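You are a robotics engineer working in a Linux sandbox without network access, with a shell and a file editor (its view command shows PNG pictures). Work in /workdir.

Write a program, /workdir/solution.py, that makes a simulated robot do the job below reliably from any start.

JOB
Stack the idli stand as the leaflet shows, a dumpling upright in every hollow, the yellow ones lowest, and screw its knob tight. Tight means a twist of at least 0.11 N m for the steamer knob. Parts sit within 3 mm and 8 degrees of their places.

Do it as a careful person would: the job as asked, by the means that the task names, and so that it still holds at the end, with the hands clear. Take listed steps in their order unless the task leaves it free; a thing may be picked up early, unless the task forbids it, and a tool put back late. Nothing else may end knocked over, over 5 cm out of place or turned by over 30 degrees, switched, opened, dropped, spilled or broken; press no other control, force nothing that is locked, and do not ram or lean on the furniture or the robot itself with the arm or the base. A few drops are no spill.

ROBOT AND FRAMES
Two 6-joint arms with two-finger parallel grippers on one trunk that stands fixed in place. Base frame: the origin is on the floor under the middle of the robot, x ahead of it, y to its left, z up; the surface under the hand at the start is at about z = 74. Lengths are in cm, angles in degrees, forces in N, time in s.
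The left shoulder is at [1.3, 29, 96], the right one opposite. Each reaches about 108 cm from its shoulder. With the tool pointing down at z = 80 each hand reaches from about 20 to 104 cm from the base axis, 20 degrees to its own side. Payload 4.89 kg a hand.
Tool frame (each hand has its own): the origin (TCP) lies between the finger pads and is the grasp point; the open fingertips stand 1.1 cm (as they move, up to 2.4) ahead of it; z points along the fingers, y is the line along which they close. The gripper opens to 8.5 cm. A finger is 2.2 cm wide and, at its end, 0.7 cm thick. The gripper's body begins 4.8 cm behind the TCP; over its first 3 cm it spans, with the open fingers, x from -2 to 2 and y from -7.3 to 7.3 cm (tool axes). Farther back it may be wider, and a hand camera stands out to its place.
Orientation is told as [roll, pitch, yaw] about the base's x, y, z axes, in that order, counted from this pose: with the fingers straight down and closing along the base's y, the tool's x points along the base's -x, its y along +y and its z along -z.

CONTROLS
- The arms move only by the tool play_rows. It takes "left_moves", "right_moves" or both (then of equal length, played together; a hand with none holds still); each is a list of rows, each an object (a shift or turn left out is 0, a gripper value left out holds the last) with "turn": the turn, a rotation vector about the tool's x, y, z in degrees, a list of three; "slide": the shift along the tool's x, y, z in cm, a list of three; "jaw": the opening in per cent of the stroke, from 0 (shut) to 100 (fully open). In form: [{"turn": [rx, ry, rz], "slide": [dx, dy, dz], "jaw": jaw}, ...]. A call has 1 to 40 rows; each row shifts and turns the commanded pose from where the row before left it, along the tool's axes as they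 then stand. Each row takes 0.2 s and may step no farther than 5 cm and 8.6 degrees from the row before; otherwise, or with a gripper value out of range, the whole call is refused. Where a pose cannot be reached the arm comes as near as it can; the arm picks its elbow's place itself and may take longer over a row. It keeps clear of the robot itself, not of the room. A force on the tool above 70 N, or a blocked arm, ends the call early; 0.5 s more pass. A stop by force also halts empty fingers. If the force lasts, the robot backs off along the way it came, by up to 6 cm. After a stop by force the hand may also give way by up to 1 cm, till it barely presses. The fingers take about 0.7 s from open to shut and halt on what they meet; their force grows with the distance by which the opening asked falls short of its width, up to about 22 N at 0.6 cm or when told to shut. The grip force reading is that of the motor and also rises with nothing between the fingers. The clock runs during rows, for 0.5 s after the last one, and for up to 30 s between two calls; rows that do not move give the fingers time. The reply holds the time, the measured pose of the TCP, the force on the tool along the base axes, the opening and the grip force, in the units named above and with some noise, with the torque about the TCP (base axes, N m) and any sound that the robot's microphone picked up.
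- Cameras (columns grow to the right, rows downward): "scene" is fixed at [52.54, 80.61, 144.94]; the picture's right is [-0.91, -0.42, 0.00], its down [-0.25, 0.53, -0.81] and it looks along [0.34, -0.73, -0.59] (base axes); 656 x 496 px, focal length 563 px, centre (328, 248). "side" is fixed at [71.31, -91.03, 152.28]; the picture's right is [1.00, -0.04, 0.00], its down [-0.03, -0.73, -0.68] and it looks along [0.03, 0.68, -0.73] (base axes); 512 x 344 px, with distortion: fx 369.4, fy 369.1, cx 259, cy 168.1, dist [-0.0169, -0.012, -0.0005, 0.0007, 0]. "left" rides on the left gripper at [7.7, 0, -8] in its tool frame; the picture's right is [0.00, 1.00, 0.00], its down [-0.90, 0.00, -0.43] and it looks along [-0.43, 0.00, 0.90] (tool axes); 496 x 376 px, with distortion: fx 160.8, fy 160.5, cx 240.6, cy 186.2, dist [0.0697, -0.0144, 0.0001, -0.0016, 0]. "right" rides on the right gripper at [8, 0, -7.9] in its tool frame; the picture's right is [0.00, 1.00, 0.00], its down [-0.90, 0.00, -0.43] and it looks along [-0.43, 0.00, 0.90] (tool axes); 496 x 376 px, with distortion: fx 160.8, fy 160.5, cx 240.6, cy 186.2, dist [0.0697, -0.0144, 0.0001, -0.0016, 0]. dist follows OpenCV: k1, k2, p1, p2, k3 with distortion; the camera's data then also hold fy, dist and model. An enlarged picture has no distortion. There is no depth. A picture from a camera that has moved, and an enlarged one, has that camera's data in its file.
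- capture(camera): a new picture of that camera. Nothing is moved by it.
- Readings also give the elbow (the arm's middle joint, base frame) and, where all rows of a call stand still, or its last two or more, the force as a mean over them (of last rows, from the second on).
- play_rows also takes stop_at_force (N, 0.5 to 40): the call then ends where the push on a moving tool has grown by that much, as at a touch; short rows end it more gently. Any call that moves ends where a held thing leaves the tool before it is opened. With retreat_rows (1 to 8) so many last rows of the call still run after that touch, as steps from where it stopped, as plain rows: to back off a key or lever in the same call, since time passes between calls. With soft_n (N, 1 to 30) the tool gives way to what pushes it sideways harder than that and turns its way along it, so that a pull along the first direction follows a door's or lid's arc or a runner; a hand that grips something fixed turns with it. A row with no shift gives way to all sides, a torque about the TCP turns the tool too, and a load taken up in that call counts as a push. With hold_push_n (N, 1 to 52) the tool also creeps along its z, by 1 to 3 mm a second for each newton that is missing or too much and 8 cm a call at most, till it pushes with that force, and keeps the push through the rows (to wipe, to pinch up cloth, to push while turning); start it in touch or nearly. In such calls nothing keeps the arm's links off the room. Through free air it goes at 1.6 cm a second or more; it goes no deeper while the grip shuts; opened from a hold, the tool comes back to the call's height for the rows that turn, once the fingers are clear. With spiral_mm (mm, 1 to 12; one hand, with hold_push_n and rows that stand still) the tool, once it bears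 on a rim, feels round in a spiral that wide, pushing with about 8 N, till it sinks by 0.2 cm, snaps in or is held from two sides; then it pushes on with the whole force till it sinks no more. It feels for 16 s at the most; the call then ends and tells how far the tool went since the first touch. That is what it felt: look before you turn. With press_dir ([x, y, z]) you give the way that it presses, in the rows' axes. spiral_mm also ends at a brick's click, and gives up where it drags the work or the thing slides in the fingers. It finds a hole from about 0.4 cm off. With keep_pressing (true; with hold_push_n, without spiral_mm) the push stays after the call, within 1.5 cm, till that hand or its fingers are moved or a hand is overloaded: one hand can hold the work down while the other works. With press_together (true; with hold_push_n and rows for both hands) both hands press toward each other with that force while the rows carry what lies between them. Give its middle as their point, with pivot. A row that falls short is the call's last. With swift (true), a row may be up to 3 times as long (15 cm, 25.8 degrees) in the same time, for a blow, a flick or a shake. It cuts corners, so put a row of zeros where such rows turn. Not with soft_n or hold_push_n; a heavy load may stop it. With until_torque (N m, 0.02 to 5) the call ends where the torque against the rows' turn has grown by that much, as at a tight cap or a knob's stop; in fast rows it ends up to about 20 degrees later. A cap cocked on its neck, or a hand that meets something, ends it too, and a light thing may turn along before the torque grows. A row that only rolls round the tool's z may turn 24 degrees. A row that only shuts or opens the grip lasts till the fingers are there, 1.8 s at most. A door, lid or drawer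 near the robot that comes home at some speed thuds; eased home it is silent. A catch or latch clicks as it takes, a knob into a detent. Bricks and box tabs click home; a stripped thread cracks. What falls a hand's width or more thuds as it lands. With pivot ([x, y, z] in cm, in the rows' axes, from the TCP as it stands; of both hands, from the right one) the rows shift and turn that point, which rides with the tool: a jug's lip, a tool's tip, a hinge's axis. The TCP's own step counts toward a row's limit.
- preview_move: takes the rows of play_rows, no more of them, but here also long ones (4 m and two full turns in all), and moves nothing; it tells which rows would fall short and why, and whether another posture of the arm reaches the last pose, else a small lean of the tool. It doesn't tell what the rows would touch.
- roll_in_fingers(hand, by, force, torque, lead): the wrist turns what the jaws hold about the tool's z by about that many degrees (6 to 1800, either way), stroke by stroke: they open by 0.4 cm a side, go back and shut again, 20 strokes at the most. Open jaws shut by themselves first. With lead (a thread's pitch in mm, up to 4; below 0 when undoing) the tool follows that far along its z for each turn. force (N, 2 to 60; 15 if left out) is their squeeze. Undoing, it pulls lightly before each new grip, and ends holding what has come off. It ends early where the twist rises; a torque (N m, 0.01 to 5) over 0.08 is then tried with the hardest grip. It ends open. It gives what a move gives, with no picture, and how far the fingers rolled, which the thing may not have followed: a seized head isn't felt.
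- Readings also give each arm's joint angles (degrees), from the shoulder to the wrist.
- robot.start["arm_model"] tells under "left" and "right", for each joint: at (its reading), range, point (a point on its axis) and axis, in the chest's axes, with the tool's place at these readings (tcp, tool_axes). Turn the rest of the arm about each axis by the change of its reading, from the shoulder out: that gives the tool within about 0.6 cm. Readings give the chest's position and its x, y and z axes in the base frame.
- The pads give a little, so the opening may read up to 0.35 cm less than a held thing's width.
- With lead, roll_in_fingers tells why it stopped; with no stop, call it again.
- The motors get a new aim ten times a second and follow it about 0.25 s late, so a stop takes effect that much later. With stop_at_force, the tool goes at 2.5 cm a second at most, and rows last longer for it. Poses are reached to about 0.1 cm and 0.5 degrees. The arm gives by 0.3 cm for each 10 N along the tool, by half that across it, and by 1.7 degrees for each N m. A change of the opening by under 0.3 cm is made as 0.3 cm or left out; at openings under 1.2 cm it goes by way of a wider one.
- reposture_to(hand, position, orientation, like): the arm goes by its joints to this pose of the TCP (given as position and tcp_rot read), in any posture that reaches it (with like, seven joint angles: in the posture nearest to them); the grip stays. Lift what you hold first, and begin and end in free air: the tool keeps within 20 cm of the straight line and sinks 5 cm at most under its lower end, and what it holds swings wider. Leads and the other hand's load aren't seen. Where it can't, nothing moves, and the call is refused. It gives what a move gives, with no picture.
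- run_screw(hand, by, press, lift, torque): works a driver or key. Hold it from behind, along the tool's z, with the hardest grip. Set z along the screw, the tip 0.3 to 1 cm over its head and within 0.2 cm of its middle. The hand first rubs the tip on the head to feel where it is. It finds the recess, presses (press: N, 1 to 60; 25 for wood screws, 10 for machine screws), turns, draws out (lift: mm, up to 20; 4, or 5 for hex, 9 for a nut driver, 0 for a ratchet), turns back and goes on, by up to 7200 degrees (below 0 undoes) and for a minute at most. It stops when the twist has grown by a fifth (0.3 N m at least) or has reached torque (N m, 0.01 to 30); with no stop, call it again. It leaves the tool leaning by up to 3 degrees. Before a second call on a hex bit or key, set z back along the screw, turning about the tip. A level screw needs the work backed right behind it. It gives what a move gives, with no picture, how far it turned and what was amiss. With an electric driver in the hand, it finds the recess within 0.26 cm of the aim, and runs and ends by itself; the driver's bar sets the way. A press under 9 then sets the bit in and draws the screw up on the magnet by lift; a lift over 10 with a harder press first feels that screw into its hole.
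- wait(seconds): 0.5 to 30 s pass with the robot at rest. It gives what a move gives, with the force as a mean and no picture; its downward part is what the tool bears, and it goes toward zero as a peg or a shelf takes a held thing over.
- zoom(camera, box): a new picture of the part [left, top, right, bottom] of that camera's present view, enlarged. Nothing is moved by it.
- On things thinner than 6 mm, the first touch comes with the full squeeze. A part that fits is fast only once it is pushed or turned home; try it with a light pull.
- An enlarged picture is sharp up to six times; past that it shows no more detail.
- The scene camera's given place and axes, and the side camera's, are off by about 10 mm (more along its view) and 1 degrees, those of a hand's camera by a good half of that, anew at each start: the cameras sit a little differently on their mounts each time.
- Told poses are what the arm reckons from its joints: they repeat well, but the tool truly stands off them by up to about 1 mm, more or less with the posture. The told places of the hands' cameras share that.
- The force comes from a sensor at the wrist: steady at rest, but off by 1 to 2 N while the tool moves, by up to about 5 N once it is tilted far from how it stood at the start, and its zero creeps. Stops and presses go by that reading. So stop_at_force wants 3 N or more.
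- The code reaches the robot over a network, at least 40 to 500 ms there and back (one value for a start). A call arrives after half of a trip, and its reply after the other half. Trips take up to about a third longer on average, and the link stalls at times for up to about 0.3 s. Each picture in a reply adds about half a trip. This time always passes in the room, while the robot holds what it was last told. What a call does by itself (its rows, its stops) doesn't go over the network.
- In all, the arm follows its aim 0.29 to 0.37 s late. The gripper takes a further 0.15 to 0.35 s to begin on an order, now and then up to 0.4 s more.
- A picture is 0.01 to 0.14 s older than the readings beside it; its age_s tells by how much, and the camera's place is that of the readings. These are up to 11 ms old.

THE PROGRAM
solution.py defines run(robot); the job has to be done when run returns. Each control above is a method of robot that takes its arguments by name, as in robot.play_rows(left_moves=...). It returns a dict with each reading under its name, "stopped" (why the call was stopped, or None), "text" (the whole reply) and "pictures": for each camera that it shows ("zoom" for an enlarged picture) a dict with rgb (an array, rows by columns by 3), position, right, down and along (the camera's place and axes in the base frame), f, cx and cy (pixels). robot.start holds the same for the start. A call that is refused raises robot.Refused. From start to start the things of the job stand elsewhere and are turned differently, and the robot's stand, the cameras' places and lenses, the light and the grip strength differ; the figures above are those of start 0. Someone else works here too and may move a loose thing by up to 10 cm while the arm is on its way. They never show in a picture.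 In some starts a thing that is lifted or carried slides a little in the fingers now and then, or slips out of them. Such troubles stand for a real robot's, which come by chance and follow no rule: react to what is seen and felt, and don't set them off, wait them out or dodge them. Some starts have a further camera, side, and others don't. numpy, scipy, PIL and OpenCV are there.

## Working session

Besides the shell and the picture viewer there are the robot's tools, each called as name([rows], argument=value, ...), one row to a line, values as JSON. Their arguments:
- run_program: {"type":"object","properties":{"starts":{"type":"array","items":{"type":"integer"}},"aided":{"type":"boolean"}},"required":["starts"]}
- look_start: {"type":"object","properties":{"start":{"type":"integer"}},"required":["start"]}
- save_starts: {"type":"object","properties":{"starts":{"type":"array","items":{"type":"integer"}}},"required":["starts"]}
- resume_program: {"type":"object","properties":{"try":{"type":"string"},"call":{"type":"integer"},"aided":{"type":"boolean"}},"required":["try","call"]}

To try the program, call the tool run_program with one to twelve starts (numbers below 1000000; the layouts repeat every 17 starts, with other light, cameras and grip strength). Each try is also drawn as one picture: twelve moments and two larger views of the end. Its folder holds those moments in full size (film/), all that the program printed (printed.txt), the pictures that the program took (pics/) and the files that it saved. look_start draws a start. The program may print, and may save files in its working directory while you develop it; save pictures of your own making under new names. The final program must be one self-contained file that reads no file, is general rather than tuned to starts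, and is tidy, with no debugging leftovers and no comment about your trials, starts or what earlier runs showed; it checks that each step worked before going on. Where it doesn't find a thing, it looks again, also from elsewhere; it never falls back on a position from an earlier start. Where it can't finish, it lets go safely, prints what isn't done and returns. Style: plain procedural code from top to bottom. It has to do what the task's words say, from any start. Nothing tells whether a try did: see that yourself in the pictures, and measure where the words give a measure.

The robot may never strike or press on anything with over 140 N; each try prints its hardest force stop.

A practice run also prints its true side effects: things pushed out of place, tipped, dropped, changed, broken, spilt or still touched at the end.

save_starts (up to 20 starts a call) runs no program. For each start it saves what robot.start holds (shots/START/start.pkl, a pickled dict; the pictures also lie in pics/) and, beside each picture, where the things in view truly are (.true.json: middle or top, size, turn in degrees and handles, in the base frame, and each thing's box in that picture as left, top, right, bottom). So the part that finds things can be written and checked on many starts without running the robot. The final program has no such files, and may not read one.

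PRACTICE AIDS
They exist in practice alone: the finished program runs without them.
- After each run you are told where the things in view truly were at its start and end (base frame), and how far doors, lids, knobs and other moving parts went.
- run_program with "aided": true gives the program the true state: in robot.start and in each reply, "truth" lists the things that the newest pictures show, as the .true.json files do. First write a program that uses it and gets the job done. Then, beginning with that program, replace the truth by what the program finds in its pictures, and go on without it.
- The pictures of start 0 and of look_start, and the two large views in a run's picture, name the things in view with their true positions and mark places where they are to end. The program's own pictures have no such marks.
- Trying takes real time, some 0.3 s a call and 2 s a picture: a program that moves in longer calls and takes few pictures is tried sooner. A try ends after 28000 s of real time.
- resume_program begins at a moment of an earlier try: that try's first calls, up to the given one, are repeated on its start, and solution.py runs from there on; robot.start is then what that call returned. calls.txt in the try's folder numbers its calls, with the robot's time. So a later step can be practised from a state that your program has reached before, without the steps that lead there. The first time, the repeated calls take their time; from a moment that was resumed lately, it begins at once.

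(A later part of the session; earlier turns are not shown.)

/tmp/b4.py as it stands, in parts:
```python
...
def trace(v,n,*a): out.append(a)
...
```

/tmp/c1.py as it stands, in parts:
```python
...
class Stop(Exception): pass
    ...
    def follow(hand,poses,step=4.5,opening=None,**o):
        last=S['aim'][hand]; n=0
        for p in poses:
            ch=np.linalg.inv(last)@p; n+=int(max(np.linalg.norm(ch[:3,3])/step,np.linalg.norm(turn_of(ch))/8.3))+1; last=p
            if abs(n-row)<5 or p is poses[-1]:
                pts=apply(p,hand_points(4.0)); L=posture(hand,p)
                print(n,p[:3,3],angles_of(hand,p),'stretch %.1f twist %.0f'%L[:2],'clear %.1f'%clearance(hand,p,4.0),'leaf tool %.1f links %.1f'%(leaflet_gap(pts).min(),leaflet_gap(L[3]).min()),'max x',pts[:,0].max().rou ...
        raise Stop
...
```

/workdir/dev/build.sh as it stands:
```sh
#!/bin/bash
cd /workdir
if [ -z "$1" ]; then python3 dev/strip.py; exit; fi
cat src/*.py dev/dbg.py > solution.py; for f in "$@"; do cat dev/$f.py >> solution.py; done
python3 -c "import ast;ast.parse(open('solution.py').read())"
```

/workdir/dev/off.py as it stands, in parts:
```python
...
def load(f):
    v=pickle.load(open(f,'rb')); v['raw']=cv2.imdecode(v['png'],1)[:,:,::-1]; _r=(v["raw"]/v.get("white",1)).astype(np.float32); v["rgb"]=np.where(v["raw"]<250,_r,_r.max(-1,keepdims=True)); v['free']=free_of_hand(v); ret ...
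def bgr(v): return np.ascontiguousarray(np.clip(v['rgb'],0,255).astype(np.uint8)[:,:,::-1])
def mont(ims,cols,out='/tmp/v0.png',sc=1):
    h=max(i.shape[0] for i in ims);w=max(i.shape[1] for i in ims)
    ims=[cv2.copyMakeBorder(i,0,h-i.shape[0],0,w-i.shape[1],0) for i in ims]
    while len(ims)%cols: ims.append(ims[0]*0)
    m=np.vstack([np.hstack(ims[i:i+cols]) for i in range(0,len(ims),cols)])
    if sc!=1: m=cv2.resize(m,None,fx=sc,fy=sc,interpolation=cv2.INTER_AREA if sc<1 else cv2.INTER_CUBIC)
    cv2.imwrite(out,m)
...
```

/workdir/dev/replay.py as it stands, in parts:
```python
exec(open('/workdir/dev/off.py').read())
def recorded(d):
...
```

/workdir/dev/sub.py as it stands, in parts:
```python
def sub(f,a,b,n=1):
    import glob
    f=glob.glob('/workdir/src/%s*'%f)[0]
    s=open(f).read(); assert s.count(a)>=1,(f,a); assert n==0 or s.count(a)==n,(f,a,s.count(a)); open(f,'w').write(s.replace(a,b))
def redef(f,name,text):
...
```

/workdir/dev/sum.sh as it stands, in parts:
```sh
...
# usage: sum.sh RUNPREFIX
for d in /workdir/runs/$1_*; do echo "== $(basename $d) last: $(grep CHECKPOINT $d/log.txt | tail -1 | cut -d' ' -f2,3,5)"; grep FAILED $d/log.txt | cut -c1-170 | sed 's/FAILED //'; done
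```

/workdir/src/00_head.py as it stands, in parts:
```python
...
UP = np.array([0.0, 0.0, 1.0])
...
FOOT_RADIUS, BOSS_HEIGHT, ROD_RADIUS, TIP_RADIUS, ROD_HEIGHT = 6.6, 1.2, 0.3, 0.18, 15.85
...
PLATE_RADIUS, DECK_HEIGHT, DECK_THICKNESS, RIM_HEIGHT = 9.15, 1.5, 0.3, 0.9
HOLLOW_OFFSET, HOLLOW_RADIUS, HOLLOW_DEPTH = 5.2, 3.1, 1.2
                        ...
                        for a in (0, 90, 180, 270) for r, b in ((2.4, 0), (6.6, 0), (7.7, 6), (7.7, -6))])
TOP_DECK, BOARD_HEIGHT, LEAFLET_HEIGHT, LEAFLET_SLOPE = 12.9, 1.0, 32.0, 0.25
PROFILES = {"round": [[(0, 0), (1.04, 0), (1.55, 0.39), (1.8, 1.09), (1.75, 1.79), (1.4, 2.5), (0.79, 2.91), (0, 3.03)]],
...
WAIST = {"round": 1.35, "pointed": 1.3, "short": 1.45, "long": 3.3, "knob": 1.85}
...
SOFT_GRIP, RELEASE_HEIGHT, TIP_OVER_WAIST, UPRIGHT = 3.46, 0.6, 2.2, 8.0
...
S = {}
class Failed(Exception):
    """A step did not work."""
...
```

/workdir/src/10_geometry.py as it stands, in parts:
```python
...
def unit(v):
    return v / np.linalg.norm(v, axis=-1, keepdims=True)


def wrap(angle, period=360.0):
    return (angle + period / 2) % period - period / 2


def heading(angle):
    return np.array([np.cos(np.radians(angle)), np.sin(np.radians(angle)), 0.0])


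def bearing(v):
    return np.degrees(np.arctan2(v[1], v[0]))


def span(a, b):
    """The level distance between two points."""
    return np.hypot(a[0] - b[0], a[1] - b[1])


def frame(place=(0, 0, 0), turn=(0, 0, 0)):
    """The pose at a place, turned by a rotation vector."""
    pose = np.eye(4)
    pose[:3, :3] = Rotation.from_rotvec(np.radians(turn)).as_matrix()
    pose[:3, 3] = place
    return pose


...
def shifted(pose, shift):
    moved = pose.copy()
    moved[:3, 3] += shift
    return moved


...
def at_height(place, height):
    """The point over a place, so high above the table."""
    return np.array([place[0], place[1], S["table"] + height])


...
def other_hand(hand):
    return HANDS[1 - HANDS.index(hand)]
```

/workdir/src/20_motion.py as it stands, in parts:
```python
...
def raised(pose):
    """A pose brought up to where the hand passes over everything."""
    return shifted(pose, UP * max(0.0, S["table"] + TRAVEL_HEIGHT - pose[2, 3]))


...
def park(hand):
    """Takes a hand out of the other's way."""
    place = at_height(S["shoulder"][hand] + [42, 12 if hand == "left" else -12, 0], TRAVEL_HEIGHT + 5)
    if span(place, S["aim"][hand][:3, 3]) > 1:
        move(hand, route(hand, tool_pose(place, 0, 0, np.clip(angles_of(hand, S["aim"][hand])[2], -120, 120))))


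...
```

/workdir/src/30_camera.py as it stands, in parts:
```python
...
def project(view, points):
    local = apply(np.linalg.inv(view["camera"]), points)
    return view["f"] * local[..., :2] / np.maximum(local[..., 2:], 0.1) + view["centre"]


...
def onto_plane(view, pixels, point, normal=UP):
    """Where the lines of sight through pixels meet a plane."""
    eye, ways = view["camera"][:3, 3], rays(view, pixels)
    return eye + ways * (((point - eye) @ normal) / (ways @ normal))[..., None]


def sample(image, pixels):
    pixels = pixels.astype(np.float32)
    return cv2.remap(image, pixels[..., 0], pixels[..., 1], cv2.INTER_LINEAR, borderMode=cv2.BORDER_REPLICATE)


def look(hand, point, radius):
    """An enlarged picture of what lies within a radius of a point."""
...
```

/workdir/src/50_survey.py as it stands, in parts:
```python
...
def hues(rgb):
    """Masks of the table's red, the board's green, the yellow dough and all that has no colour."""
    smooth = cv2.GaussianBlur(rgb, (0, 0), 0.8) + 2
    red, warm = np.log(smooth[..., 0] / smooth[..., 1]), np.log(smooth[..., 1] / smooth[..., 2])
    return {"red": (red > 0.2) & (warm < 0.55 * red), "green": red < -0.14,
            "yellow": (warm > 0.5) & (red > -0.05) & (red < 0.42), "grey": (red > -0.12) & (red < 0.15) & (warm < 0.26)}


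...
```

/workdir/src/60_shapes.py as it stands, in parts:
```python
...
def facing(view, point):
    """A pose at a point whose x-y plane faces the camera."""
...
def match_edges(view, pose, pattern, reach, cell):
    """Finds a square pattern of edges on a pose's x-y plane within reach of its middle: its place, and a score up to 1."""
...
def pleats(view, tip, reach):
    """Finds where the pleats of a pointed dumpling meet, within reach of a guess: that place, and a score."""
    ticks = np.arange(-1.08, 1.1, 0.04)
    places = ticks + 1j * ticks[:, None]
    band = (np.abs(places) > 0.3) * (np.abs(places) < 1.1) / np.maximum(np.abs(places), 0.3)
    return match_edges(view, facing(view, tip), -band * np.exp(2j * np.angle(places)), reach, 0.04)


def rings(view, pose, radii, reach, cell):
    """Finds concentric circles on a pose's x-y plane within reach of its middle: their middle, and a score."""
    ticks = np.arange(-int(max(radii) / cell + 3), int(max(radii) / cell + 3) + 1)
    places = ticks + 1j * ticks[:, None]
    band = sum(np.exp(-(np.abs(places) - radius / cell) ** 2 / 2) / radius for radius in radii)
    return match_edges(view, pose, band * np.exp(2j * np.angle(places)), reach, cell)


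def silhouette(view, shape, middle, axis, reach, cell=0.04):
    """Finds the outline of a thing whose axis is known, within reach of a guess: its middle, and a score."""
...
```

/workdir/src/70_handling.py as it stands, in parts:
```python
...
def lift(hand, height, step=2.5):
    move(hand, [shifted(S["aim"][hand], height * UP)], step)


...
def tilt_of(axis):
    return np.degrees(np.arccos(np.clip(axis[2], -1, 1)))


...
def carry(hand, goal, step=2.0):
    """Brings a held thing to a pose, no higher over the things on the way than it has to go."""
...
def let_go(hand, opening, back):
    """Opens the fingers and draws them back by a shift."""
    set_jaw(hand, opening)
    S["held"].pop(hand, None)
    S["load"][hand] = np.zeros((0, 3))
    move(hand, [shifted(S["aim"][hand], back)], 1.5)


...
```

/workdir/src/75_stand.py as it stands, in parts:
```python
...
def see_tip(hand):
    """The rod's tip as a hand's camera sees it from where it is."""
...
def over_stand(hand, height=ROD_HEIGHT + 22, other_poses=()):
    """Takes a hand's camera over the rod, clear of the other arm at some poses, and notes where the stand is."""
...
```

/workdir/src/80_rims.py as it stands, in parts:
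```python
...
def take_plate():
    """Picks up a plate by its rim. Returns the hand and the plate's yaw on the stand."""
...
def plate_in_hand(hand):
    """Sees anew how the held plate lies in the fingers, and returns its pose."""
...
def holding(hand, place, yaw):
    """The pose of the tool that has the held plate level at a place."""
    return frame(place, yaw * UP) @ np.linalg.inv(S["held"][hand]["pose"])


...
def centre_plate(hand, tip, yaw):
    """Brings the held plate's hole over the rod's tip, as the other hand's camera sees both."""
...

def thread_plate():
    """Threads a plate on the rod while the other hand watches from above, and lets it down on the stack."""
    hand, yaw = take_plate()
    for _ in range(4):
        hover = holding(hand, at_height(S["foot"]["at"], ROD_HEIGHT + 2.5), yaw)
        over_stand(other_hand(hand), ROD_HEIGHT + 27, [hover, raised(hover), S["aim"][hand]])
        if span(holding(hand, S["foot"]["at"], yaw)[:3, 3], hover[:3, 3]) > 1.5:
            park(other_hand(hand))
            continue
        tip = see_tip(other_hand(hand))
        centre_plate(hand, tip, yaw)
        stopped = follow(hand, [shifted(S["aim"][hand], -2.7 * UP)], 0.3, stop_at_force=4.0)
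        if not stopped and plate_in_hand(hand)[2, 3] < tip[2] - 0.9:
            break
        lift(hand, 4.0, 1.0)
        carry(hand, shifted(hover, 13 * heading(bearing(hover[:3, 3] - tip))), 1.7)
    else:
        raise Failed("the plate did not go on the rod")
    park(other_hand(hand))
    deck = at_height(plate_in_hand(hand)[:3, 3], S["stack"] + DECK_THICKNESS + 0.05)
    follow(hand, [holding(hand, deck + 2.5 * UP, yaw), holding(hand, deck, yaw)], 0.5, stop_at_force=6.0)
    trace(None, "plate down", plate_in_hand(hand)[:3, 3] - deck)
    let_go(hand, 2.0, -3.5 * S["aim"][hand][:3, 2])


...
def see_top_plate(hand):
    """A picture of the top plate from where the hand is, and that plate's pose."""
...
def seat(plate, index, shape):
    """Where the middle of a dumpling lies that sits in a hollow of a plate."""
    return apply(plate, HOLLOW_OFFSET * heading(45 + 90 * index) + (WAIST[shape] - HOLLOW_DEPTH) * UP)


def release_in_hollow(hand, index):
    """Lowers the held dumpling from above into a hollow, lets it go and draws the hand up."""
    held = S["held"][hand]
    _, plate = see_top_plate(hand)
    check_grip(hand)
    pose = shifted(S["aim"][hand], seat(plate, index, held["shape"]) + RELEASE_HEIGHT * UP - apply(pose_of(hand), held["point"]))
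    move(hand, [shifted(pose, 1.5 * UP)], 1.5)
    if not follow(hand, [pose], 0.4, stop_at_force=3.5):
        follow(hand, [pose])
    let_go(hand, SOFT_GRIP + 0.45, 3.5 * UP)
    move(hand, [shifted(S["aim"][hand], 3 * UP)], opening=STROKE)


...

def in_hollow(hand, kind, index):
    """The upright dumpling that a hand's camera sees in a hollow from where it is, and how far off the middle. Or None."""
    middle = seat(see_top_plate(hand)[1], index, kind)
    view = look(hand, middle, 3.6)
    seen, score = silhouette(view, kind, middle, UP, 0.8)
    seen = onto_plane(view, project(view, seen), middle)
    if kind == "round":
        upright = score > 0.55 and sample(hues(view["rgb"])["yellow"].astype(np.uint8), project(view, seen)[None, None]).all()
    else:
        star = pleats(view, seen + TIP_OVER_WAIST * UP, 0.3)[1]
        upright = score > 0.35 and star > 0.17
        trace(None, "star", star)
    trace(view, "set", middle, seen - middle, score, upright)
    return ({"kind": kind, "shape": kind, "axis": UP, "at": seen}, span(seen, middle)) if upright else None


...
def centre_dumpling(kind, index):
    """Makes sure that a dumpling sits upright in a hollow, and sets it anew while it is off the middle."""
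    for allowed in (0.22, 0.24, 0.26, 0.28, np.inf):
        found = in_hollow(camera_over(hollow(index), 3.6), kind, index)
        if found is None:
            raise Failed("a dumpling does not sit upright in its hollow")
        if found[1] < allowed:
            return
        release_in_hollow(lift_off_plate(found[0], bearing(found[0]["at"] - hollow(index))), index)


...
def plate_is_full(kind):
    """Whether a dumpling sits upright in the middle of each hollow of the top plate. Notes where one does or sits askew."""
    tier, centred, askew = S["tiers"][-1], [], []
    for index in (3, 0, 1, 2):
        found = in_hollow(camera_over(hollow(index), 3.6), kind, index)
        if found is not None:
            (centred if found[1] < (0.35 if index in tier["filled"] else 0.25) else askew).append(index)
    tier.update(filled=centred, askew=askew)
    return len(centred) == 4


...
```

```bash
cd /workdir; cat > /tmp/chk3.py <<'E'
exec(open('/workdir/dev/off.py').read())
rows=pickle.load(open('/tmp/rows.pkl','rb')); R=[]; ims=[]
for f,o,z in rows:
    v=load(f); middle=v['args'][0]; off=v['args'][1]
    seen=middle+off
    tip,sc=pleats(v,seen+TIP_OVER_WAIST*UP,0.4); tip=onto_plane(v,project(v,tip),middle+2.3*UP)
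    deck=middle+(HOLLOW_DEPTH-WAIST['pointed'])*UP
    ring,rs=rings(v,frame(deck),[HOLLOW_RADIUS],0.4,0.02)
    R.append([*o,*off[:2],*(tip-middle)[:2],*(ring-middle)[:2],sc,rs,*(v['camera'][:2,3]-middle[:2])])
    if np.linalg.norm(o)>0.24 or np.linalg.norm(o-off[:2])>0.19:
        im=bgr(v)
        for c,r,col in((deck,3.1,(0,0,255)),(seen,1.74,(0,255,0)),(tip,0.05,(255,0,0))):
            P=project(v,c+r*np.array([heading(a) for a in range(0,360,15)]))
            for p in P: cv2.circle(im,tuple(np.round(p).astype(int)),1,col,-1)
        cv2.putText(im,f[-27:-8]+str(o.round(2)),(5,15),0,0.5,(0,0,255),1); ims.append(im); print(f,np.array(R[-1]))
R=np.array(R); t,sil,tip,ring=R[:,:2],R[:,2:4],R[:,4:6],R[:,6:8]
for n,e in(('sil',sil),('tip',tip),('sil-ring',sil-ring),('tip-ring',tip-ring),('mean',(sil+tip)/2),('mean-ring',(sil+tip)/2-ring),('zero',0*t)):
    print(n,(e-t).mean(0).round(3).tolist(),(e-t).std(0).round(3).tolist(),np.sqrt(((e-t)**2).mean()).round(3))
print('ring',ring.mean(0),ring.std(0),R[:,9].min(),R[:,8].min())
mont(ims[:6],3)
E
python3 /tmp/chk3.py
```

```text
/workdir/runs/054_start172/v229_set.pkl [-0.02  0.02  0.12  0.29  0.06  0.02 -0.03  0.01  0.31  0.78  0.06 -0.1 ]
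/workdir/runs/054_start172/v232_set.pkl [-0.02 -0.02  0.16 -0.08  0.08  0.    0.01 -0.01  0.38  0.72  0.05 -0.02]
/workdir/runs/054_start173/v232_set.pkl [-0.14 -0.12 -0.06  0.13 -0.06  0.06  0.    0.03  0.32  0.69  0.21 -0.11]
/workdir/runs/054_start174/v222_set.pkl [ 0.15  0.2   0.1   0.19  0.12  0.13  0.03 -0.01  0.35  0.75  0.08  0.01]
/workdir/runs/054_start174/v336_set.pkl [-0.05 -0.3   0.04 -0.2  -0.03 -0.27 -0.    0.    0.36  0.76  0.08  0.09]
/workdir/runs/054_start178/v343_set.pkl [ 0.2   0.3   0.04  0.17 -0.04  0.2   0.01 -0.01  0.4   0.84 -0.05  0.07]
sil [0.039, 0.027] [0.066, 0.074] 0.078
tip [-0.003, 0.031] [0.063, 0.065] 0.068
sil-ring [0.038, 0.031] [0.066, 0.068] 0.076
tip-ring [-0.003, 0.035] [0.063, 0.062] 0.067
mean [0.018, 0.029] [0.061, 0.061] 0.066
mean-ring [0.018, 0.033] [0.06, 0.057] 0.064
zero [-0.028, -0.013] [0.083, 0.094] 0.091
ring [ 0. -0.] [0.01 0.01] 0.6151571273803711 0.279294490814209
```

View /tmp/v0.png

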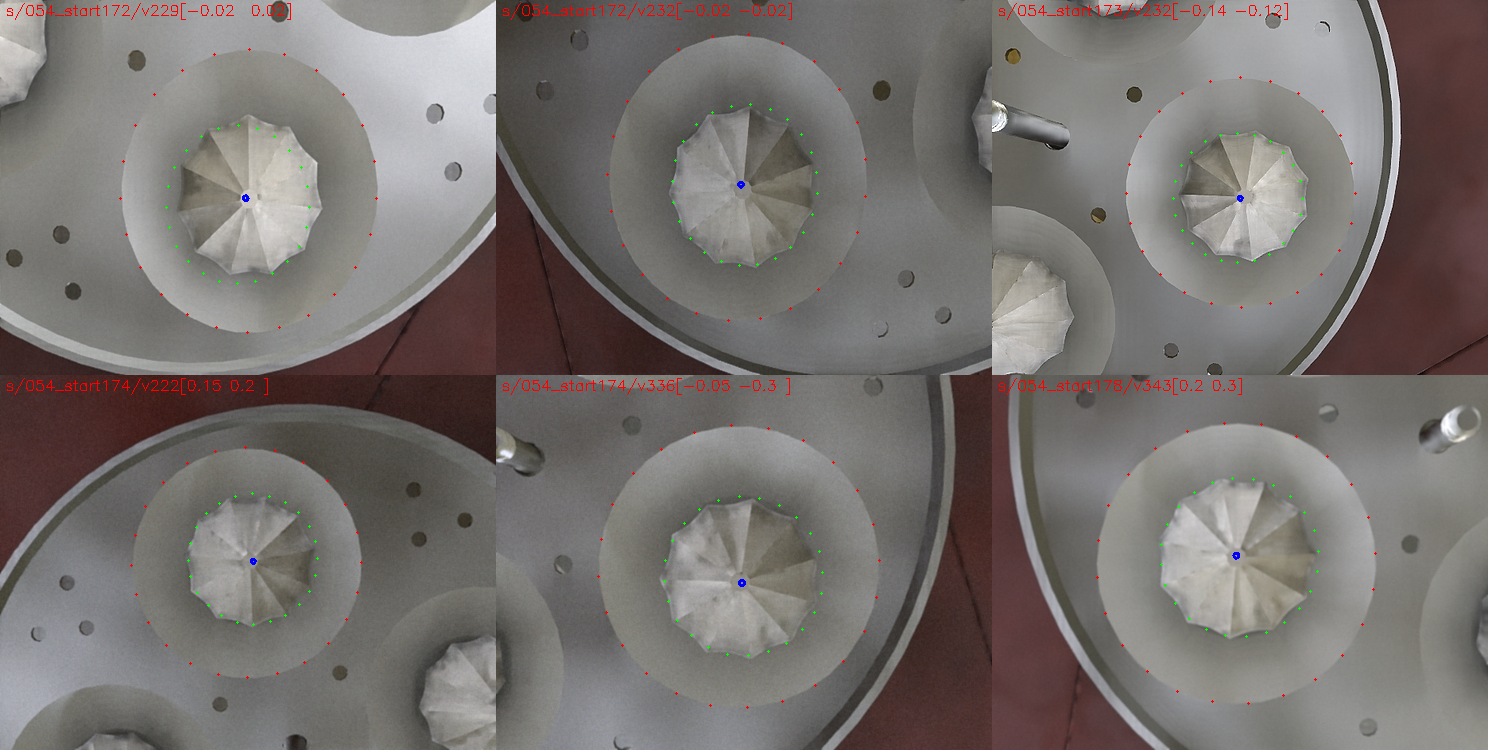

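```bash
cd /workdir; cat > /tmp/chk4.py <<'E'
exec(open('/workdir/dev/off.py').read())
import time
def star(view, middle, reach, wr=1.0, apo=1.66, wo=1.0, N=11):
    ticks = np.arange(-60, 61) * 0.03
    places, fits = ticks + 1j * ticks[:, None], []
    out, way = np.abs(places), np.angle(places)
    step = 2*np.pi/N
    for turn in np.arange(0, step, step/16):
        off, mid = wrap(way - turn, step), wrap(way - turn + step/2, step)
        folds = np.exp(-(out * np.sin(off) / 0.04) ** 2 / 2) * (out > 0.35) * (out < 1.55)
        sides = np.exp(-((out * np.cos(mid) - apo) / 0.04) ** 2 / 2)
        fits.append(match_edges(view, facing(view, middle), wo*sides * np.exp(2j * (way - mid)) - wr*folds * np.exp(2j * (way - off)), reach, 0.03)+(turn,))
    return max(fits, key=lambda fit: fit[1])
rows=pickle.load(open('/tmp/rows.pkl','rb')); V=[load(f) for f,o,z in rows]; t=np.array([o for f,o,z in rows])
if __name__=='__main__':
  res={}
  for name,kw in (('both',{}),('folds',dict(wo=0)),('sides',dict(wr=0)),('s1.6',dict(wr=0,apo=1.6)),('s1.7',dict(wr=0,apo=1.7)),('n12',dict(N=12)),('n10',dict(N=10))):
    t0=time.time();R=[]
    for v in V:
        middle=v['args'][0]; seen,sc,turn=star(v,middle,0.8,**kw); seen=onto_plane(v,project(v,seen),middle)
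        R.append([*(seen-middle)[:2],sc])
    R=np.array(R); e=R[:,:2]; res[name]=e
    print(name,(e-t).mean(0).round(3).tolist(),(e-t).std(0).round(3).tolist(),np.sqrt(((e-t)**2).mean()).round(3),'score',np.percentile(R[:,2],[0,10,50,90]),'t',(time.time()-t0)/50, 'r',np.percentile(np.hypot(*e.T),[50,90,100]))
  print((res['folds']-res['sides']).std(0).round(3).tolist())
E
python3 /tmp/chk4.py
```

```text
both [-0.019, -0.006] [0.059, 0.052] 0.057 score [0.45 0.5  0.56 0.61] t 0.18923527240753174 r [0.09 0.17 0.25]
folds [-0.018, -0.002] [0.06, 0.052] 0.058 score [0.38 0.49 0.55 0.61] t 0.18596968173980713 r [0.1  0.17 0.26]
sides [-0.02, -0.014] [0.058, 0.053] 0.058 score [0.46 0.51 0.58 0.63] t 0.1883450222015381 r [0.09 0.16 0.23]
s1.6 [-0.038, -0.053] [0.079, 0.075] 0.09 score [0.35 0.4  0.48 0.53] t 0.186262526512146 r [0.11 0.18 0.22]
s1.7 [-0.008, 0.003] [0.058, 0.052] 0.055 score [0.49 0.54 0.59 0.64] t 0.18185610294342042 r [0.09 0.16 0.22]
n12 [0.013, -0.021] [0.079, 0.107] 0.095 score [0.32 0.34 0.38 0.42] t 0.18501371383666992 r [0.13 0.22 0.26]
n10 [0.068, -0.001] [0.066, 0.081] 0.088 score [0.35 0.39 0.43 0.46] t 0.18407280445098878 r [0.14 0.24 0.29]
[0.015, 0.016]
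```

```bash
cd /workdir; cat > /tmp/chk5.py <<'E'
__name__='x'; exec(open('/tmp/chk4.py').read())
import re
R=[];F=[]
for d in sorted(glob.glob('/workdir/runs/0[345]*')):
    if not os.path.exists(d+'/log.txt'): continue
    k=0
    for l in open(d+'/log.txt'):
        m=re.search(r'^(\d+) .* set \[(.*?)\] \[(.*?)\] (\S+) (\w+)',l)
        if not m: continue
        p=np.array(m.group(2).split(),float); o=np.array(m.group(3).split(),float); up=m.group(5)=='True'
        f=d+'/v%03d_set.pkl'%int(m.group(1))
        if p[2]<79 or not os.path.exists(f): continue
        k+=1
        if up and k%4 and np.linalg.norm(o)<0.25: continue
        v=load(f); middle=v['args'][0]; seen,sc,turn=star(v,middle,0.8,apo=1.7); seen=onto_plane(v,project(v,seen),middle)
        R.append([up,sc,*(seen-middle)[:2],*o[:2],span(v['camera'][:3,3],middle)]);F.append(f)
R=np.array(R);pickle.dump((R,F),open('/tmp/RF.pkl','wb'))
u=R[:,0]>0
print(u.sum(),np.percentile(R[u,1],[0,1,5,50]),(~u).sum(),np.sort(R[~u,1])[-12:])
print(np.percentile(np.hypot(R[u,2],R[u,3]),[50,75,90,95,100]), np.percentile(R[u,6],[50,90,100]))
idx=list(np.where(u)[0][np.argsort(R[u,1])[:6]])+list(np.where(~u)[0][np.argsort(-R[~u,1])[:6]])
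ims=[]
for i in idx:
    im=bgr(load(F[i])); cv2.putText(im,F[i][14:-8]+' %d %.2f'%(R[i,0],R[i,1])+str(R[i,2:4].round(2)),(5,25),0,0.62,(0,0,255),2); ims.append(im)
mont(ims,4,sc=0.7)
E
python3 /tmp/chk5.py
```

```text
273 [0.17 0.24 0.47 0.57] 113 [0.1  0.1  0.11 0.12 0.19 0.22 0.27 0.27 0.28 0.3  0.32 0.36]
[0.09 0.12 0.18 0.23 0.31] [ 0.14  0.29 10.85]
```

View /tmp/v0.png

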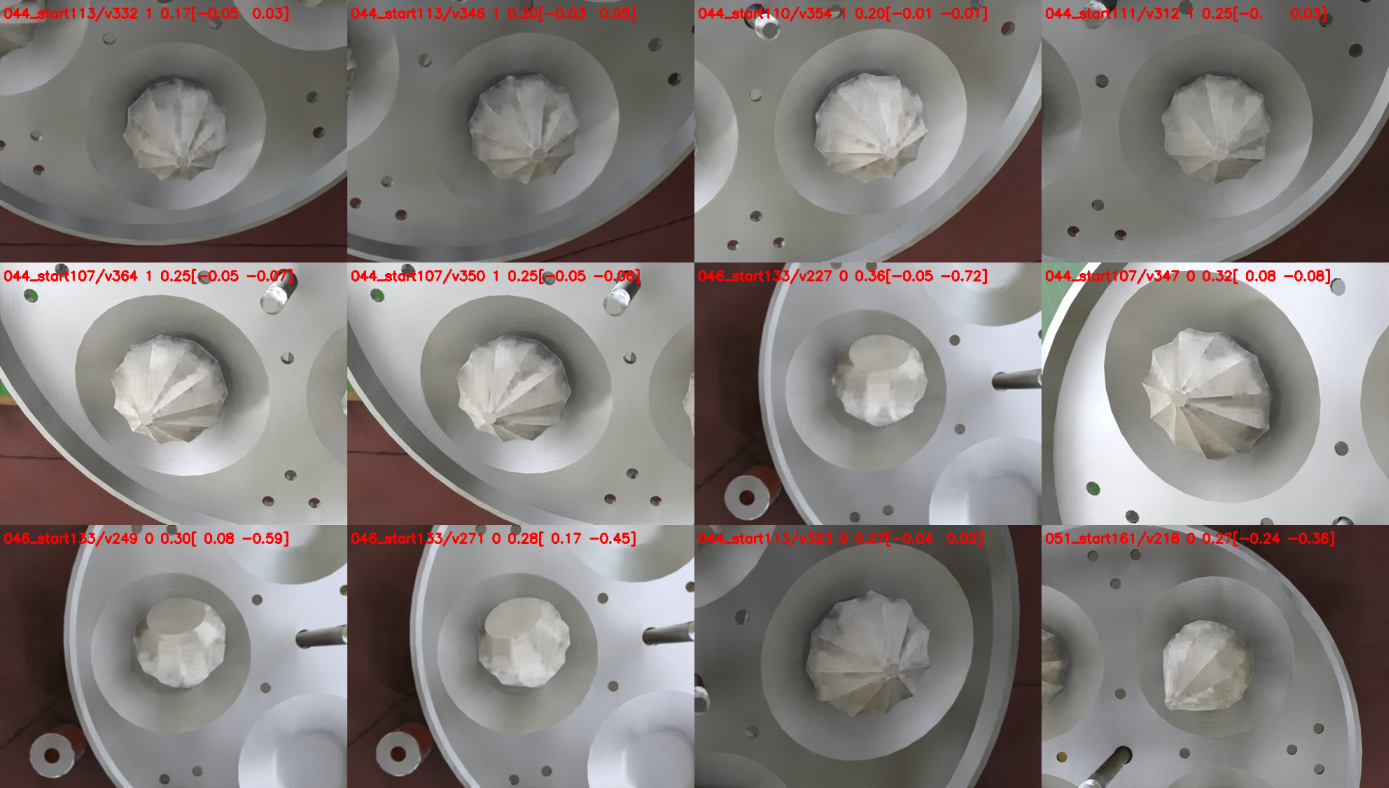

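```bash
cd /workdir; cat > /tmp/chk6.py <<'E'
exec(open('/workdir/dev/off.py').read())
PLEATS=11
def pleats2(view, middle, reach):
    ticks = np.arange(-60, 61) * 0.03
    places, step, fits = ticks + 1j * ticks[:, None], 2 * np.pi / PLEATS, []
    out, way = np.abs(places), np.angle(places)
    for turn in np.arange(0, step, step / 16):
        off = wrap(way - turn + step / 2, step)
        sides = np.exp(2j * (way - off) - ((out * np.cos(off) - 1.7) / 0.04) ** 2 / 2)
        fits.append((*match_edges(view, facing(view, middle), sides, reach, 0.03), turn))
    seen, score, turn = max(fits, key=lambda fit: fit[1])
    seen, off = onto_plane(view, project(view, seen), middle), wrap(way - turn, step)
    folds = -np.exp(2j * (way - off) - (out * np.sin(off) / 0.04) ** 2 / 2) * (out > 0.35) * (out < 1.4)
    return seen, score, match_edges(view, facing(view, seen + 1.5 * UP), folds, 0.2, 0.03)[1]
R0,F0=pickle.load(open('/tmp/RF.pkl','rb')); R=[];F=[]
for r,f in zip(R0,F0):
    if r[6]>2.2: continue
    v=load(f); middle=v['args'][0]; seen,a,b=pleats2(v,middle,0.9); R.append([r[0],a,b,*(seen-middle)[:2],*r[2:]]);F.append(f)
R=np.array(R);u=R[:,0]>0
print(u.sum(),np.percentile(R[u,1],[0,1,5,50]),np.percentile(R[u,2],[0,1,5,50]),(~u).sum(),np.sort(R[~u,1])[-8:],np.sort(R[~u,2])[-8:])
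print((R[u,3:5]-R[u,5:7]).std(0), np.percentile(np.hypot(R[u,3],R[u,4]),[50,75,90,95,100]))
far=u&(R[:,-1]>0.6); print(R[far])
idx=list(np.where(u)[0][np.argsort(R[u,2])[:4]])+list(np.where(~u)[0][np.argsort(-R[~u,2])[:4]])
ims=[]
for i in idx:
    im=bgr(load(F[i])); cv2.putText(im,F[i][14:-8]+' %d'%R[i,0]+str(R[i,1:5].round(2)),(5,25),0,0.55,(0,0,255),2); ims.append(im)
mont(ims,4,sc=0.7)
E
python3 /tmp/chk6.py
```

```text
260 [0.46 0.5  0.54 0.61] [0.38 0.39 0.44 0.56] 109 [0.37 0.38 0.39 0.51 0.56 0.65 0.67 0.67] [-0.05 -0.04 -0.04  0.01  0.01  0.04  0.04  0.13]
[0.01 0.01] [0.09 0.11 0.17 0.22 0.32]
[[ 1.    0.56  0.42 -0.22 -0.01 -0.21  0.01 -0.12 -0.05  0.68]
 [ 1.    0.65  0.68  0.05  0.03  0.07  0.05  0.08  0.05  0.68]
 [ 1.    0.66  0.66  0.14 -0.08  0.16 -0.07  0.16 -0.06  0.62]]
```

View /tmp/v0.png

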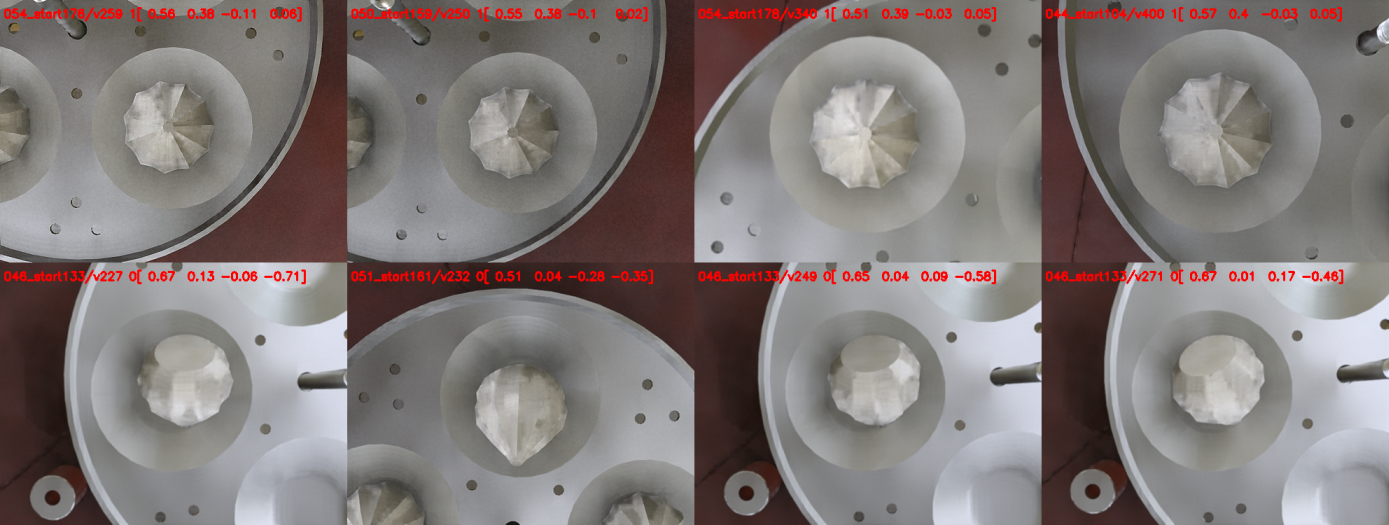

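```bash
cd /workdir; grep -n "pleats\|TIP_OVER" src/*.py; cat > /tmp/chk7.py <<'E'
s=open('/tmp/chk6.py').read(); exec(s[:s.index('R0,F0')])
import re
R=[]
for d in sorted(glob.glob('/workdir/runs/05[14]*')):
    last=None
    for l in open(d+'/log.txt'):
        m=re.search(r'^(\d+) \S+ \S+ held dumpling',l)
        if m: last=d+'/v%03d_held_dumpling.pkl'%int(m.group(1))
        m=re.search(r'^(\d+) .* set \[(.*?)\] \[(.*?)\] (\S+) (\w+)',l)
        if m:
            if last and float(m.group(2).split()[2])>79 and m.group(5)=='True':
                h=load(last); v=load(d+'/v%03d_set.pkl'%int(m.group(1)))
                mid=h['args'][0]; used=mid+h['tool'][:3,:3]@h['args'][1]
                seen,a,b=pleats2(h,mid,0.9); used=onto_plane(h,project(h,used),mid)
                fin=pleats2(v,v['args'][0],0.9)[0]-v['args'][0]
                T=h['tool']; ax=unit(np.array([T[0,1],T[1,1],0])); ax2=np.cross(UP,ax)
                R.append([a,b,(seen-used)@ax,(seen-used)@ax2,fin@ax,fin@ax2,span(h['camera'][:3,3],mid)])
            last=None
R=np.array(R);print(len(R),np.percentile(R[:,0],[0,5,50]),np.percentile(R[:,1],[0,5,50]));print(R.mean(0).round(3).tolist(),R.std(0).round(3).tolist())
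print(np.corrcoef(R[:,2],R[:,4])[0,1],np.corrcoef(R[:,3],R[:,5])[0,1],(R[:,4:6]-R[:,2:4]).std(0).round(3).tolist(),(R[:,4:6]-R[:,2:4]).mean(0).round(3).tolist())
print(R[np.argsort(-np.hypot(R[:,4],R[:,5]))[:12]])
E
python3 /tmp/chk7.py
```

```text
src/00_head.py:49:SOFT_GRIP, RELEASE_HEIGHT, TIP_OVER_WAIST, UPRIGHT = 3.46, 0.6, 2.2, 8.0
src/60_shapes.py:126:def pleats(view, tip, reach):
src/60_shapes.py:127:    """Finds where the pleats of a pointed dumpling meet, within reach of a guess: that place, and a score."""
src/80_rims.py:284:        star = pleats(view, seen + TIP_OVER_WAIST * UP, 0.3)[1]
164 [0.22 0.27 0.36] [-0.04  0.25  0.56]
[0.375, 0.525, -0.002, 0.023, -0.007, 0.019, 0.621] [0.065, 0.132, 0.072, 0.121, 0.072, 0.075, 0.291]
0.17045508749102362 0.22651480546810035 [0.093, 0.127] [-0.005, -0.004]
[[ 0.38  0.35  0.02  0.04 -0.05  0.31  0.42]
 [ 0.34  0.52 -0.05  0.01 -0.14  0.22  0.78]
 [ 0.25 -0.04 -0.03  0.65  0.01  0.25  0.51]
 [ 0.33  0.48 -0.14 -0.24  0.03 -0.22  0.81]
 [ 0.3   0.5  -0.    0.01  0.05  0.2   0.1 ]
 [ 0.39  0.47  0.04  0.01 -0.1  -0.18  0.62]
 [ 0.31  0.42  0.01 -0.04  0.03  0.2   0.33]
 [ 0.34  0.57 -0.    0.08  0.07  0.18  0.76]
 [ 0.46  0.59 -0.02  0.04 -0.19  0.05  1.14]
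 [ 0.35  0.6  -0.   -0.02  0.09 -0.17  0.89]
 [ 0.48  0.51  0.06  0.    0.17  0.09  0.72]
 [ 0.42  0.56 -0.01 -0.02 -0.19  0.02  0.33]]
```

```bash
cd /workdir; cat dev/sub.py; python3 - <<'E'
exec(open('dev/sub.py').read())
redef('60','pleats','''def pleats(view, middle, reach):
    """Finds a pointed dumpling from above by its corners, within reach of a guess: its middle, and how well its folds fit."""
    ticks = np.arange(-60, 61) * 0.03
    places, step, fits = ticks + 1j * ticks[:, None], 2 * np.pi / PLEATS, []
    out, way = np.abs(places), np.angle(places)
    for turn in np.arange(0, step, step / 16):
        off = wrap(way - turn + step / 2, step)
        sides = np.exp(2j * (way - off) - ((out * np.cos(off) - PLEAT_RADIUS) / 0.04) ** 2 / 2)
        fits.append((*match_edges(view, facing(view, middle), sides, reach, 0.03), turn))
    seen, _, turn = max(fits, key=lambda fit: fit[1])
    seen, off = onto_plane(view, project(view, seen), middle), wrap(way - turn, step)
    folds = -np.exp(2j * (way - off) - (out * np.sin(off) / 0.04) ** 2 / 2) * (out > 0.35) * (out < 1.4)
    return seen, match_edges(view, facing(view, seen + FOLDS_OVER_WAIST * UP), folds, 0.2, 0.03)[1]
''')
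sub('00','SOFT_GRIP, RELEASE_HEIGHT, TIP_OVER_WAIST, UPRIGHT = 3.46, 0.6, 2.2, 8.0','SOFT_GRIP, RELEASE_HEIGHT, UPRIGHT = 3.46, 0.6, 8.0')
sub('00','TOP_DECK, BOARD','PLEATS, PLEAT_RADIUS, FOLDS_OVER_WAIST = 11, 1.7, 1.5\nTOP_DECK, BOARD')
redef('80','in_hollow','''def in_hollow(hand, kind, index):
    """The upright dumpling that a hand's camera sees in a hollow from where it is, and how far off the middle. Or None."""
    middle = seat(see_top_plate(hand)[1], index, kind)
    view = look(hand, middle, 3.6)
    if kind == "round":
        seen, score = silhouette(view, kind, middle, UP, 0.8)
        seen = onto_plane(view, project(view, seen), middle)
        upright = score > 0.55 and sample(hues(view["rgb"])["yellow"].astype(np.uint8), project(view, seen)[None, None]).all()
    else:
        seen, score = pleats(view, middle, 0.8)
        upright = score > 0.24
    trace(view, "set", middle, seen - middle, score, upright)
    return ({"kind": kind, "shape": kind, "axis": UP, "at": seen}, span(seen, middle)) if upright else None
''')
sub('80','for allowed in (0.22, 0.24, 0.26, 0.28, np.inf):','for allowed in (0.2, 0.21, 0.23, 0.25, np.inf):')
sub('80','(0.35 if index in tier["filled"] else 0.25)','(0.27 + 0.02 * S["attempt"] if index in tier["filled"] else 0.22)')
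E
dev/build.sh; grep -n "plate 1 it is" -B14 runs/054_start169/log.txt | cut -c1-170; grep -n "plate 1 it is" -A22 runs/054_start169/log.txt | cut -c1-170
```

```text
def sub(f,a,b,n=1):
    import glob
    f=glob.glob('/workdir/src/%s*'%f)[0]
    s=open(f).read(); assert s.count(a)>=1,(f,a); assert n==0 or s.count(a)==n,(f,a,s.count(a)); open(f,'w').write(s.replace(a,b))
def redef(f,name,text):
    import glob,re
    f=glob.glob('/workdir/src/%s*'%f)[0]; s=open(f).read()
    m=re.search(r'^def %s\(.*?(?=^\S|\Z)'%name,s.replace('\ndef %s('%name,'\ndef %s('%name),re.S|re.M) 
    start=s.index('def %s('%name) if s.startswith('def %s('%name) else s.index('\ndef %s('%name)+1
    m=re.search(r'\n\n\n(?=\S)',s[start:]); end=start+m.start()+1 if m else len(s)
    if text: s=s[:start]+text.strip('\n')+'\n'+s[end:]
    else: s=s[:start-2]+s[end:]
    open(f,'w').write(s)
unused top: []
unused in take_stock ['old']
2230 lines; long: []
31-34 c101 t219 stand [ 0.   -0.03  0.  ] 0.97
32-35 c102 t219 tip [ 0.02 -0.02  0.  ] 0.84
33-36 c102 t219 carry [ 7  7  7 10 10 10 10 21 21 21 21 21 21  8]
34-37 c104 t226 in hand 0.70 [0.1  0.09 0.03] 0.85 39.0
35-38 c106 t228 watch 0.75 [-0.07  0.11  1.05] -0.02 [-0.37  0.01  0.05]
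36-39 c108 t230 watch 0.74 [-0.03 -0.03  1.04] -0.04 [-0.3  -0.14  0.02]
37-40 c110 t232 watch 0.75 [0.02 0.05 1.08] -0.05 [-0.33 -0.17  0.02]
38-41 c112 t234 watch 0.75 [0.02 0.05 1.08] -0.04 [-0.42 -0.09  0.03]
39-42 c115 t239 in hand 0.70 [-0.03 -0.04 -0.1 ] 0.85 39.0
40-43 c117 t244 in hand 0.72 [-0.03 -0.01  0.04] 0.85 38.9
41-44 c118 t244 REPLY play_rows stopped in row 6 (left hand): the force on the tool changed by as much [] [(8.51, 0.0, [0.2, 0.4, 0.1]), (0.49, 36.5, [1.3, -0.5, 0.1])]
42-45 c119 t246 in hand 0.79 [-17.25 -17.24  -0.17] 0.49 36.5
43-46 c119 t246 plate down [-0.35  0.4  12.46]
44-47 c124 t259 plate on False
45:48 c124 t259 FAILED plate 1 it is not as it should be 
45:48 c124 t259 FAILED plate 1 it is not as it should be 
46-49 c148 t304 foot None 0.00
47-50 c148 t304 stock [('fo', [84, 2]), ('pl', [98, 30]), ('pl', [80, 48]), ('po', [96, -12]), ('po', [88, -45]), ('kn', [94, -27]), ('po', [101, 9]), ('po', [84, -24]), 
48-51 c151 t314 lying 14 0.87 [97.25 30.4  75.43] 0.53 -5.32
49-52 c153 t319 lying 16 0.85 [80.63 48.35 75.44] 0.59 1.76
50-53 c156 t327 lying 17 0.77 [78.49 -5.92 76.66] 10.61 175.71
51-54 c158 t332 REPLY play_rows stopped in row 6 (right hand): the force on the tool changed by as muc [] [(0.0, 28.3, [-0.1, -0.4, 1.4]), (8.51, 0.0, [0.5, 0.0, -0.4])]
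52-55 c161 t340 dragged right -20 [ 1.1 -0.2  2.8]
53-56 c167 t355 lying 13 0.87 [97.23 30.39 75.45] 0.31 10.37
54-57 c169 t360 lying 16 0.86 [80.61 48.33 75.44] 0.29 -15.09
55-58 c172 t368 lying 16 0.73 [73.19 -3.49 75.7 ] 2.39 -149.53
56-59 c174 t372 plate on False
57-60 c179 t383 plate [73.17 -3.41 75.43] 44.32 44.32
58-61 c181 t388 before grip [ 0.02 -0.16  0.31]
59-62 c186 t397 in hand 0.80 [-9.58 -0.95 -0.52] 0.56 38.3
60-63 c186 t397 over 3
61-64 c188 t403 stand [0.16 0.15 0.  ] 0.69
62-65 c189 t403 tip [-0.02 -0.06  0.  ] 0.70
63-66 c189 t403 carry [ 7  7 19 19 20 20 20 20 21 21  8]
64-67 c191 t409 in hand 0.80 [-0.99  0.05  0.  ] 0.56 37.3
65-68 c193 t411 watch 0.86 [0.05 0.16 0.93] 0.01 [-0.21  0.    0.1 ]
66-69 c195 t413 watch 0.85 [-0.06  0.01  0.98] 0.01 [-0.34 -0.15  0.1 ]
67-70 c197 t415 watch 0.85 [-0.06  0.    0.98] 0.01 [-0.3  -0.17  0.09]
```

```bash
cd /workdir; python3 - <<'E'
exec(open('dev/sub.py').read())
redef('80','thread_plate','''def lower_plate(hand, tip, yaw):
    """Lets the held plate down the rod, and levels it anew if it turns in the fingers. False if it is not on the rod."""
    for _ in range(4):
        plate = plate_in_hand(hand)
        deck = at_height(plate[:3, 3], S["stack"] + DECK_THICKNESS + 0.05)
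        trace(None, "plate down", plate[:3, 3] - deck, tilt_of(plate[:3, 2]))
        if plate[2, 3] > tip[2] - 0.9:
            return False
        if plate[2, 3] < deck[2] + 0.5:
            break
        park(other_hand(hand))
        follow(hand, [holding(hand, plate[:3, 3], yaw), holding(hand, deck, yaw)], 0.5, stop_at_force=6.0)
    return True


def thread_plate():
    """Threads a plate on the rod while the other hand watches from above, and lets it down on the stack."""
    hand, yaw = take_plate()
    for _ in range(4):
        hover = holding(hand, at_height(S["foot"]["at"], ROD_HEIGHT + 2.5), yaw)
        over_stand(other_hand(hand), ROD_HEIGHT + 27, [hover, raised(hover), S["aim"][hand]])
        if span(holding(hand, S["foot"]["at"], yaw)[:3, 3], hover[:3, 3]) > 1.5:
            park(other_hand(hand))
            continue
        tip = see_tip(other_hand(hand))
        centre_plate(hand, tip, yaw)
        stopped = follow(hand, [shifted(S["aim"][hand], -2.7 * UP)], 0.3, stop_at_force=4.0)
        if not stopped and lower_plate(hand, tip, yaw):
            let_go(hand, 2.0, -3.5 * S["aim"][hand][:3, 2])
            return
        lift(hand, 4.0, 1.0)
        carry(hand, shifted(hover, 13 * heading(bearing(hover[:3, 3] - tip))), 1.7)
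    raise Failed("the plate did not go on the rod")
''')
E
dev/build.sh; grep -h "plate down" runs/05[014]*/log.txt | awk '{print $NF}' | tr -d ']' | sort -g | awk '{a[NR]=$1} END{print NR,a[1],a[int(NR/2)],a[NR-4],a[NR-3],a[NR-2],a[NR-1],a[NR]}'; grep -n "met something" -B24 -A12 runs/054_start169/log.txt | grep -v " star \|top plate\| set " | cut -c1-190
```

```text
unused top: []
unused in take_stock ['old']
2240 lines; long: []
88  0.01 0.66 1.17 1.59 2.36 12.46
341-367 c809 t1666 sight knob [0.09 0.06 0.  ] 0.75
342-368 c813 t1673 squeeze 0 2.88 38.9
343-369 c814 t1675 carry [ 8  6  6  6  6  7 11 11 12 15 18 19 20 21 21 20 21 21 20 19 19 18  6  6  6  6  6  6  6]
344-370 c815 t1675 REPLY play_rows stopped in row 13 (right hand): the held thing left the tool; the comm [] [(0.0, 31.6, [0.7, -1.0, -0.2]), (2.95, 0.0, [0.5, -0.2, -0.1])]
345-371 c815 t1679 FAILED knob the right hand was stopped in row 13 (right hand): the held thing left the tool; the commanded pose is now the measured one 
346-372 c818 t1681 lost 
347-373 c842 t1728 stock [('fo', [84, 2]), ('sp', [86, -10]), ('kn', [85, -10])]
349-375 c846 t1734 knob height [-0.29  0.52  0.05] 0.25
362-388 c866 t1761 rests [86.   -9.93 75.63] [(0.61, 'knob', 180, 0.7), (0.49, 'knob', 0, 1.8), (0.45, 'knob', 67, 1.5)]
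363-390 c868 t1768 sight knob [-0.02  0.09  0.21] 0.66
364-391 c870 t1770 REPLY play_rows stopped in row 3 (right hand): the force on the tool changed by as muc [] [(4.64, 0.1, [0.2, 1.8, 0.5]), (8.51, 0.1, [0.6, 0.0, 0.5])]
365:392 c870 t1772 FAILED knob the right hand met something: stopped in row 3 (right hand): the force on the tool changed by as much as was asked; the commanded pose now lies on the row's li
366-393 c894 t1819 stock [('fo', [84, 2]), ('kn', [86, -10]), ('sp', [86, -10]), ('st', [85, -10])]
368-395 c898 t1825 knob height [-0.28  0.51  0.04] 0.24
```

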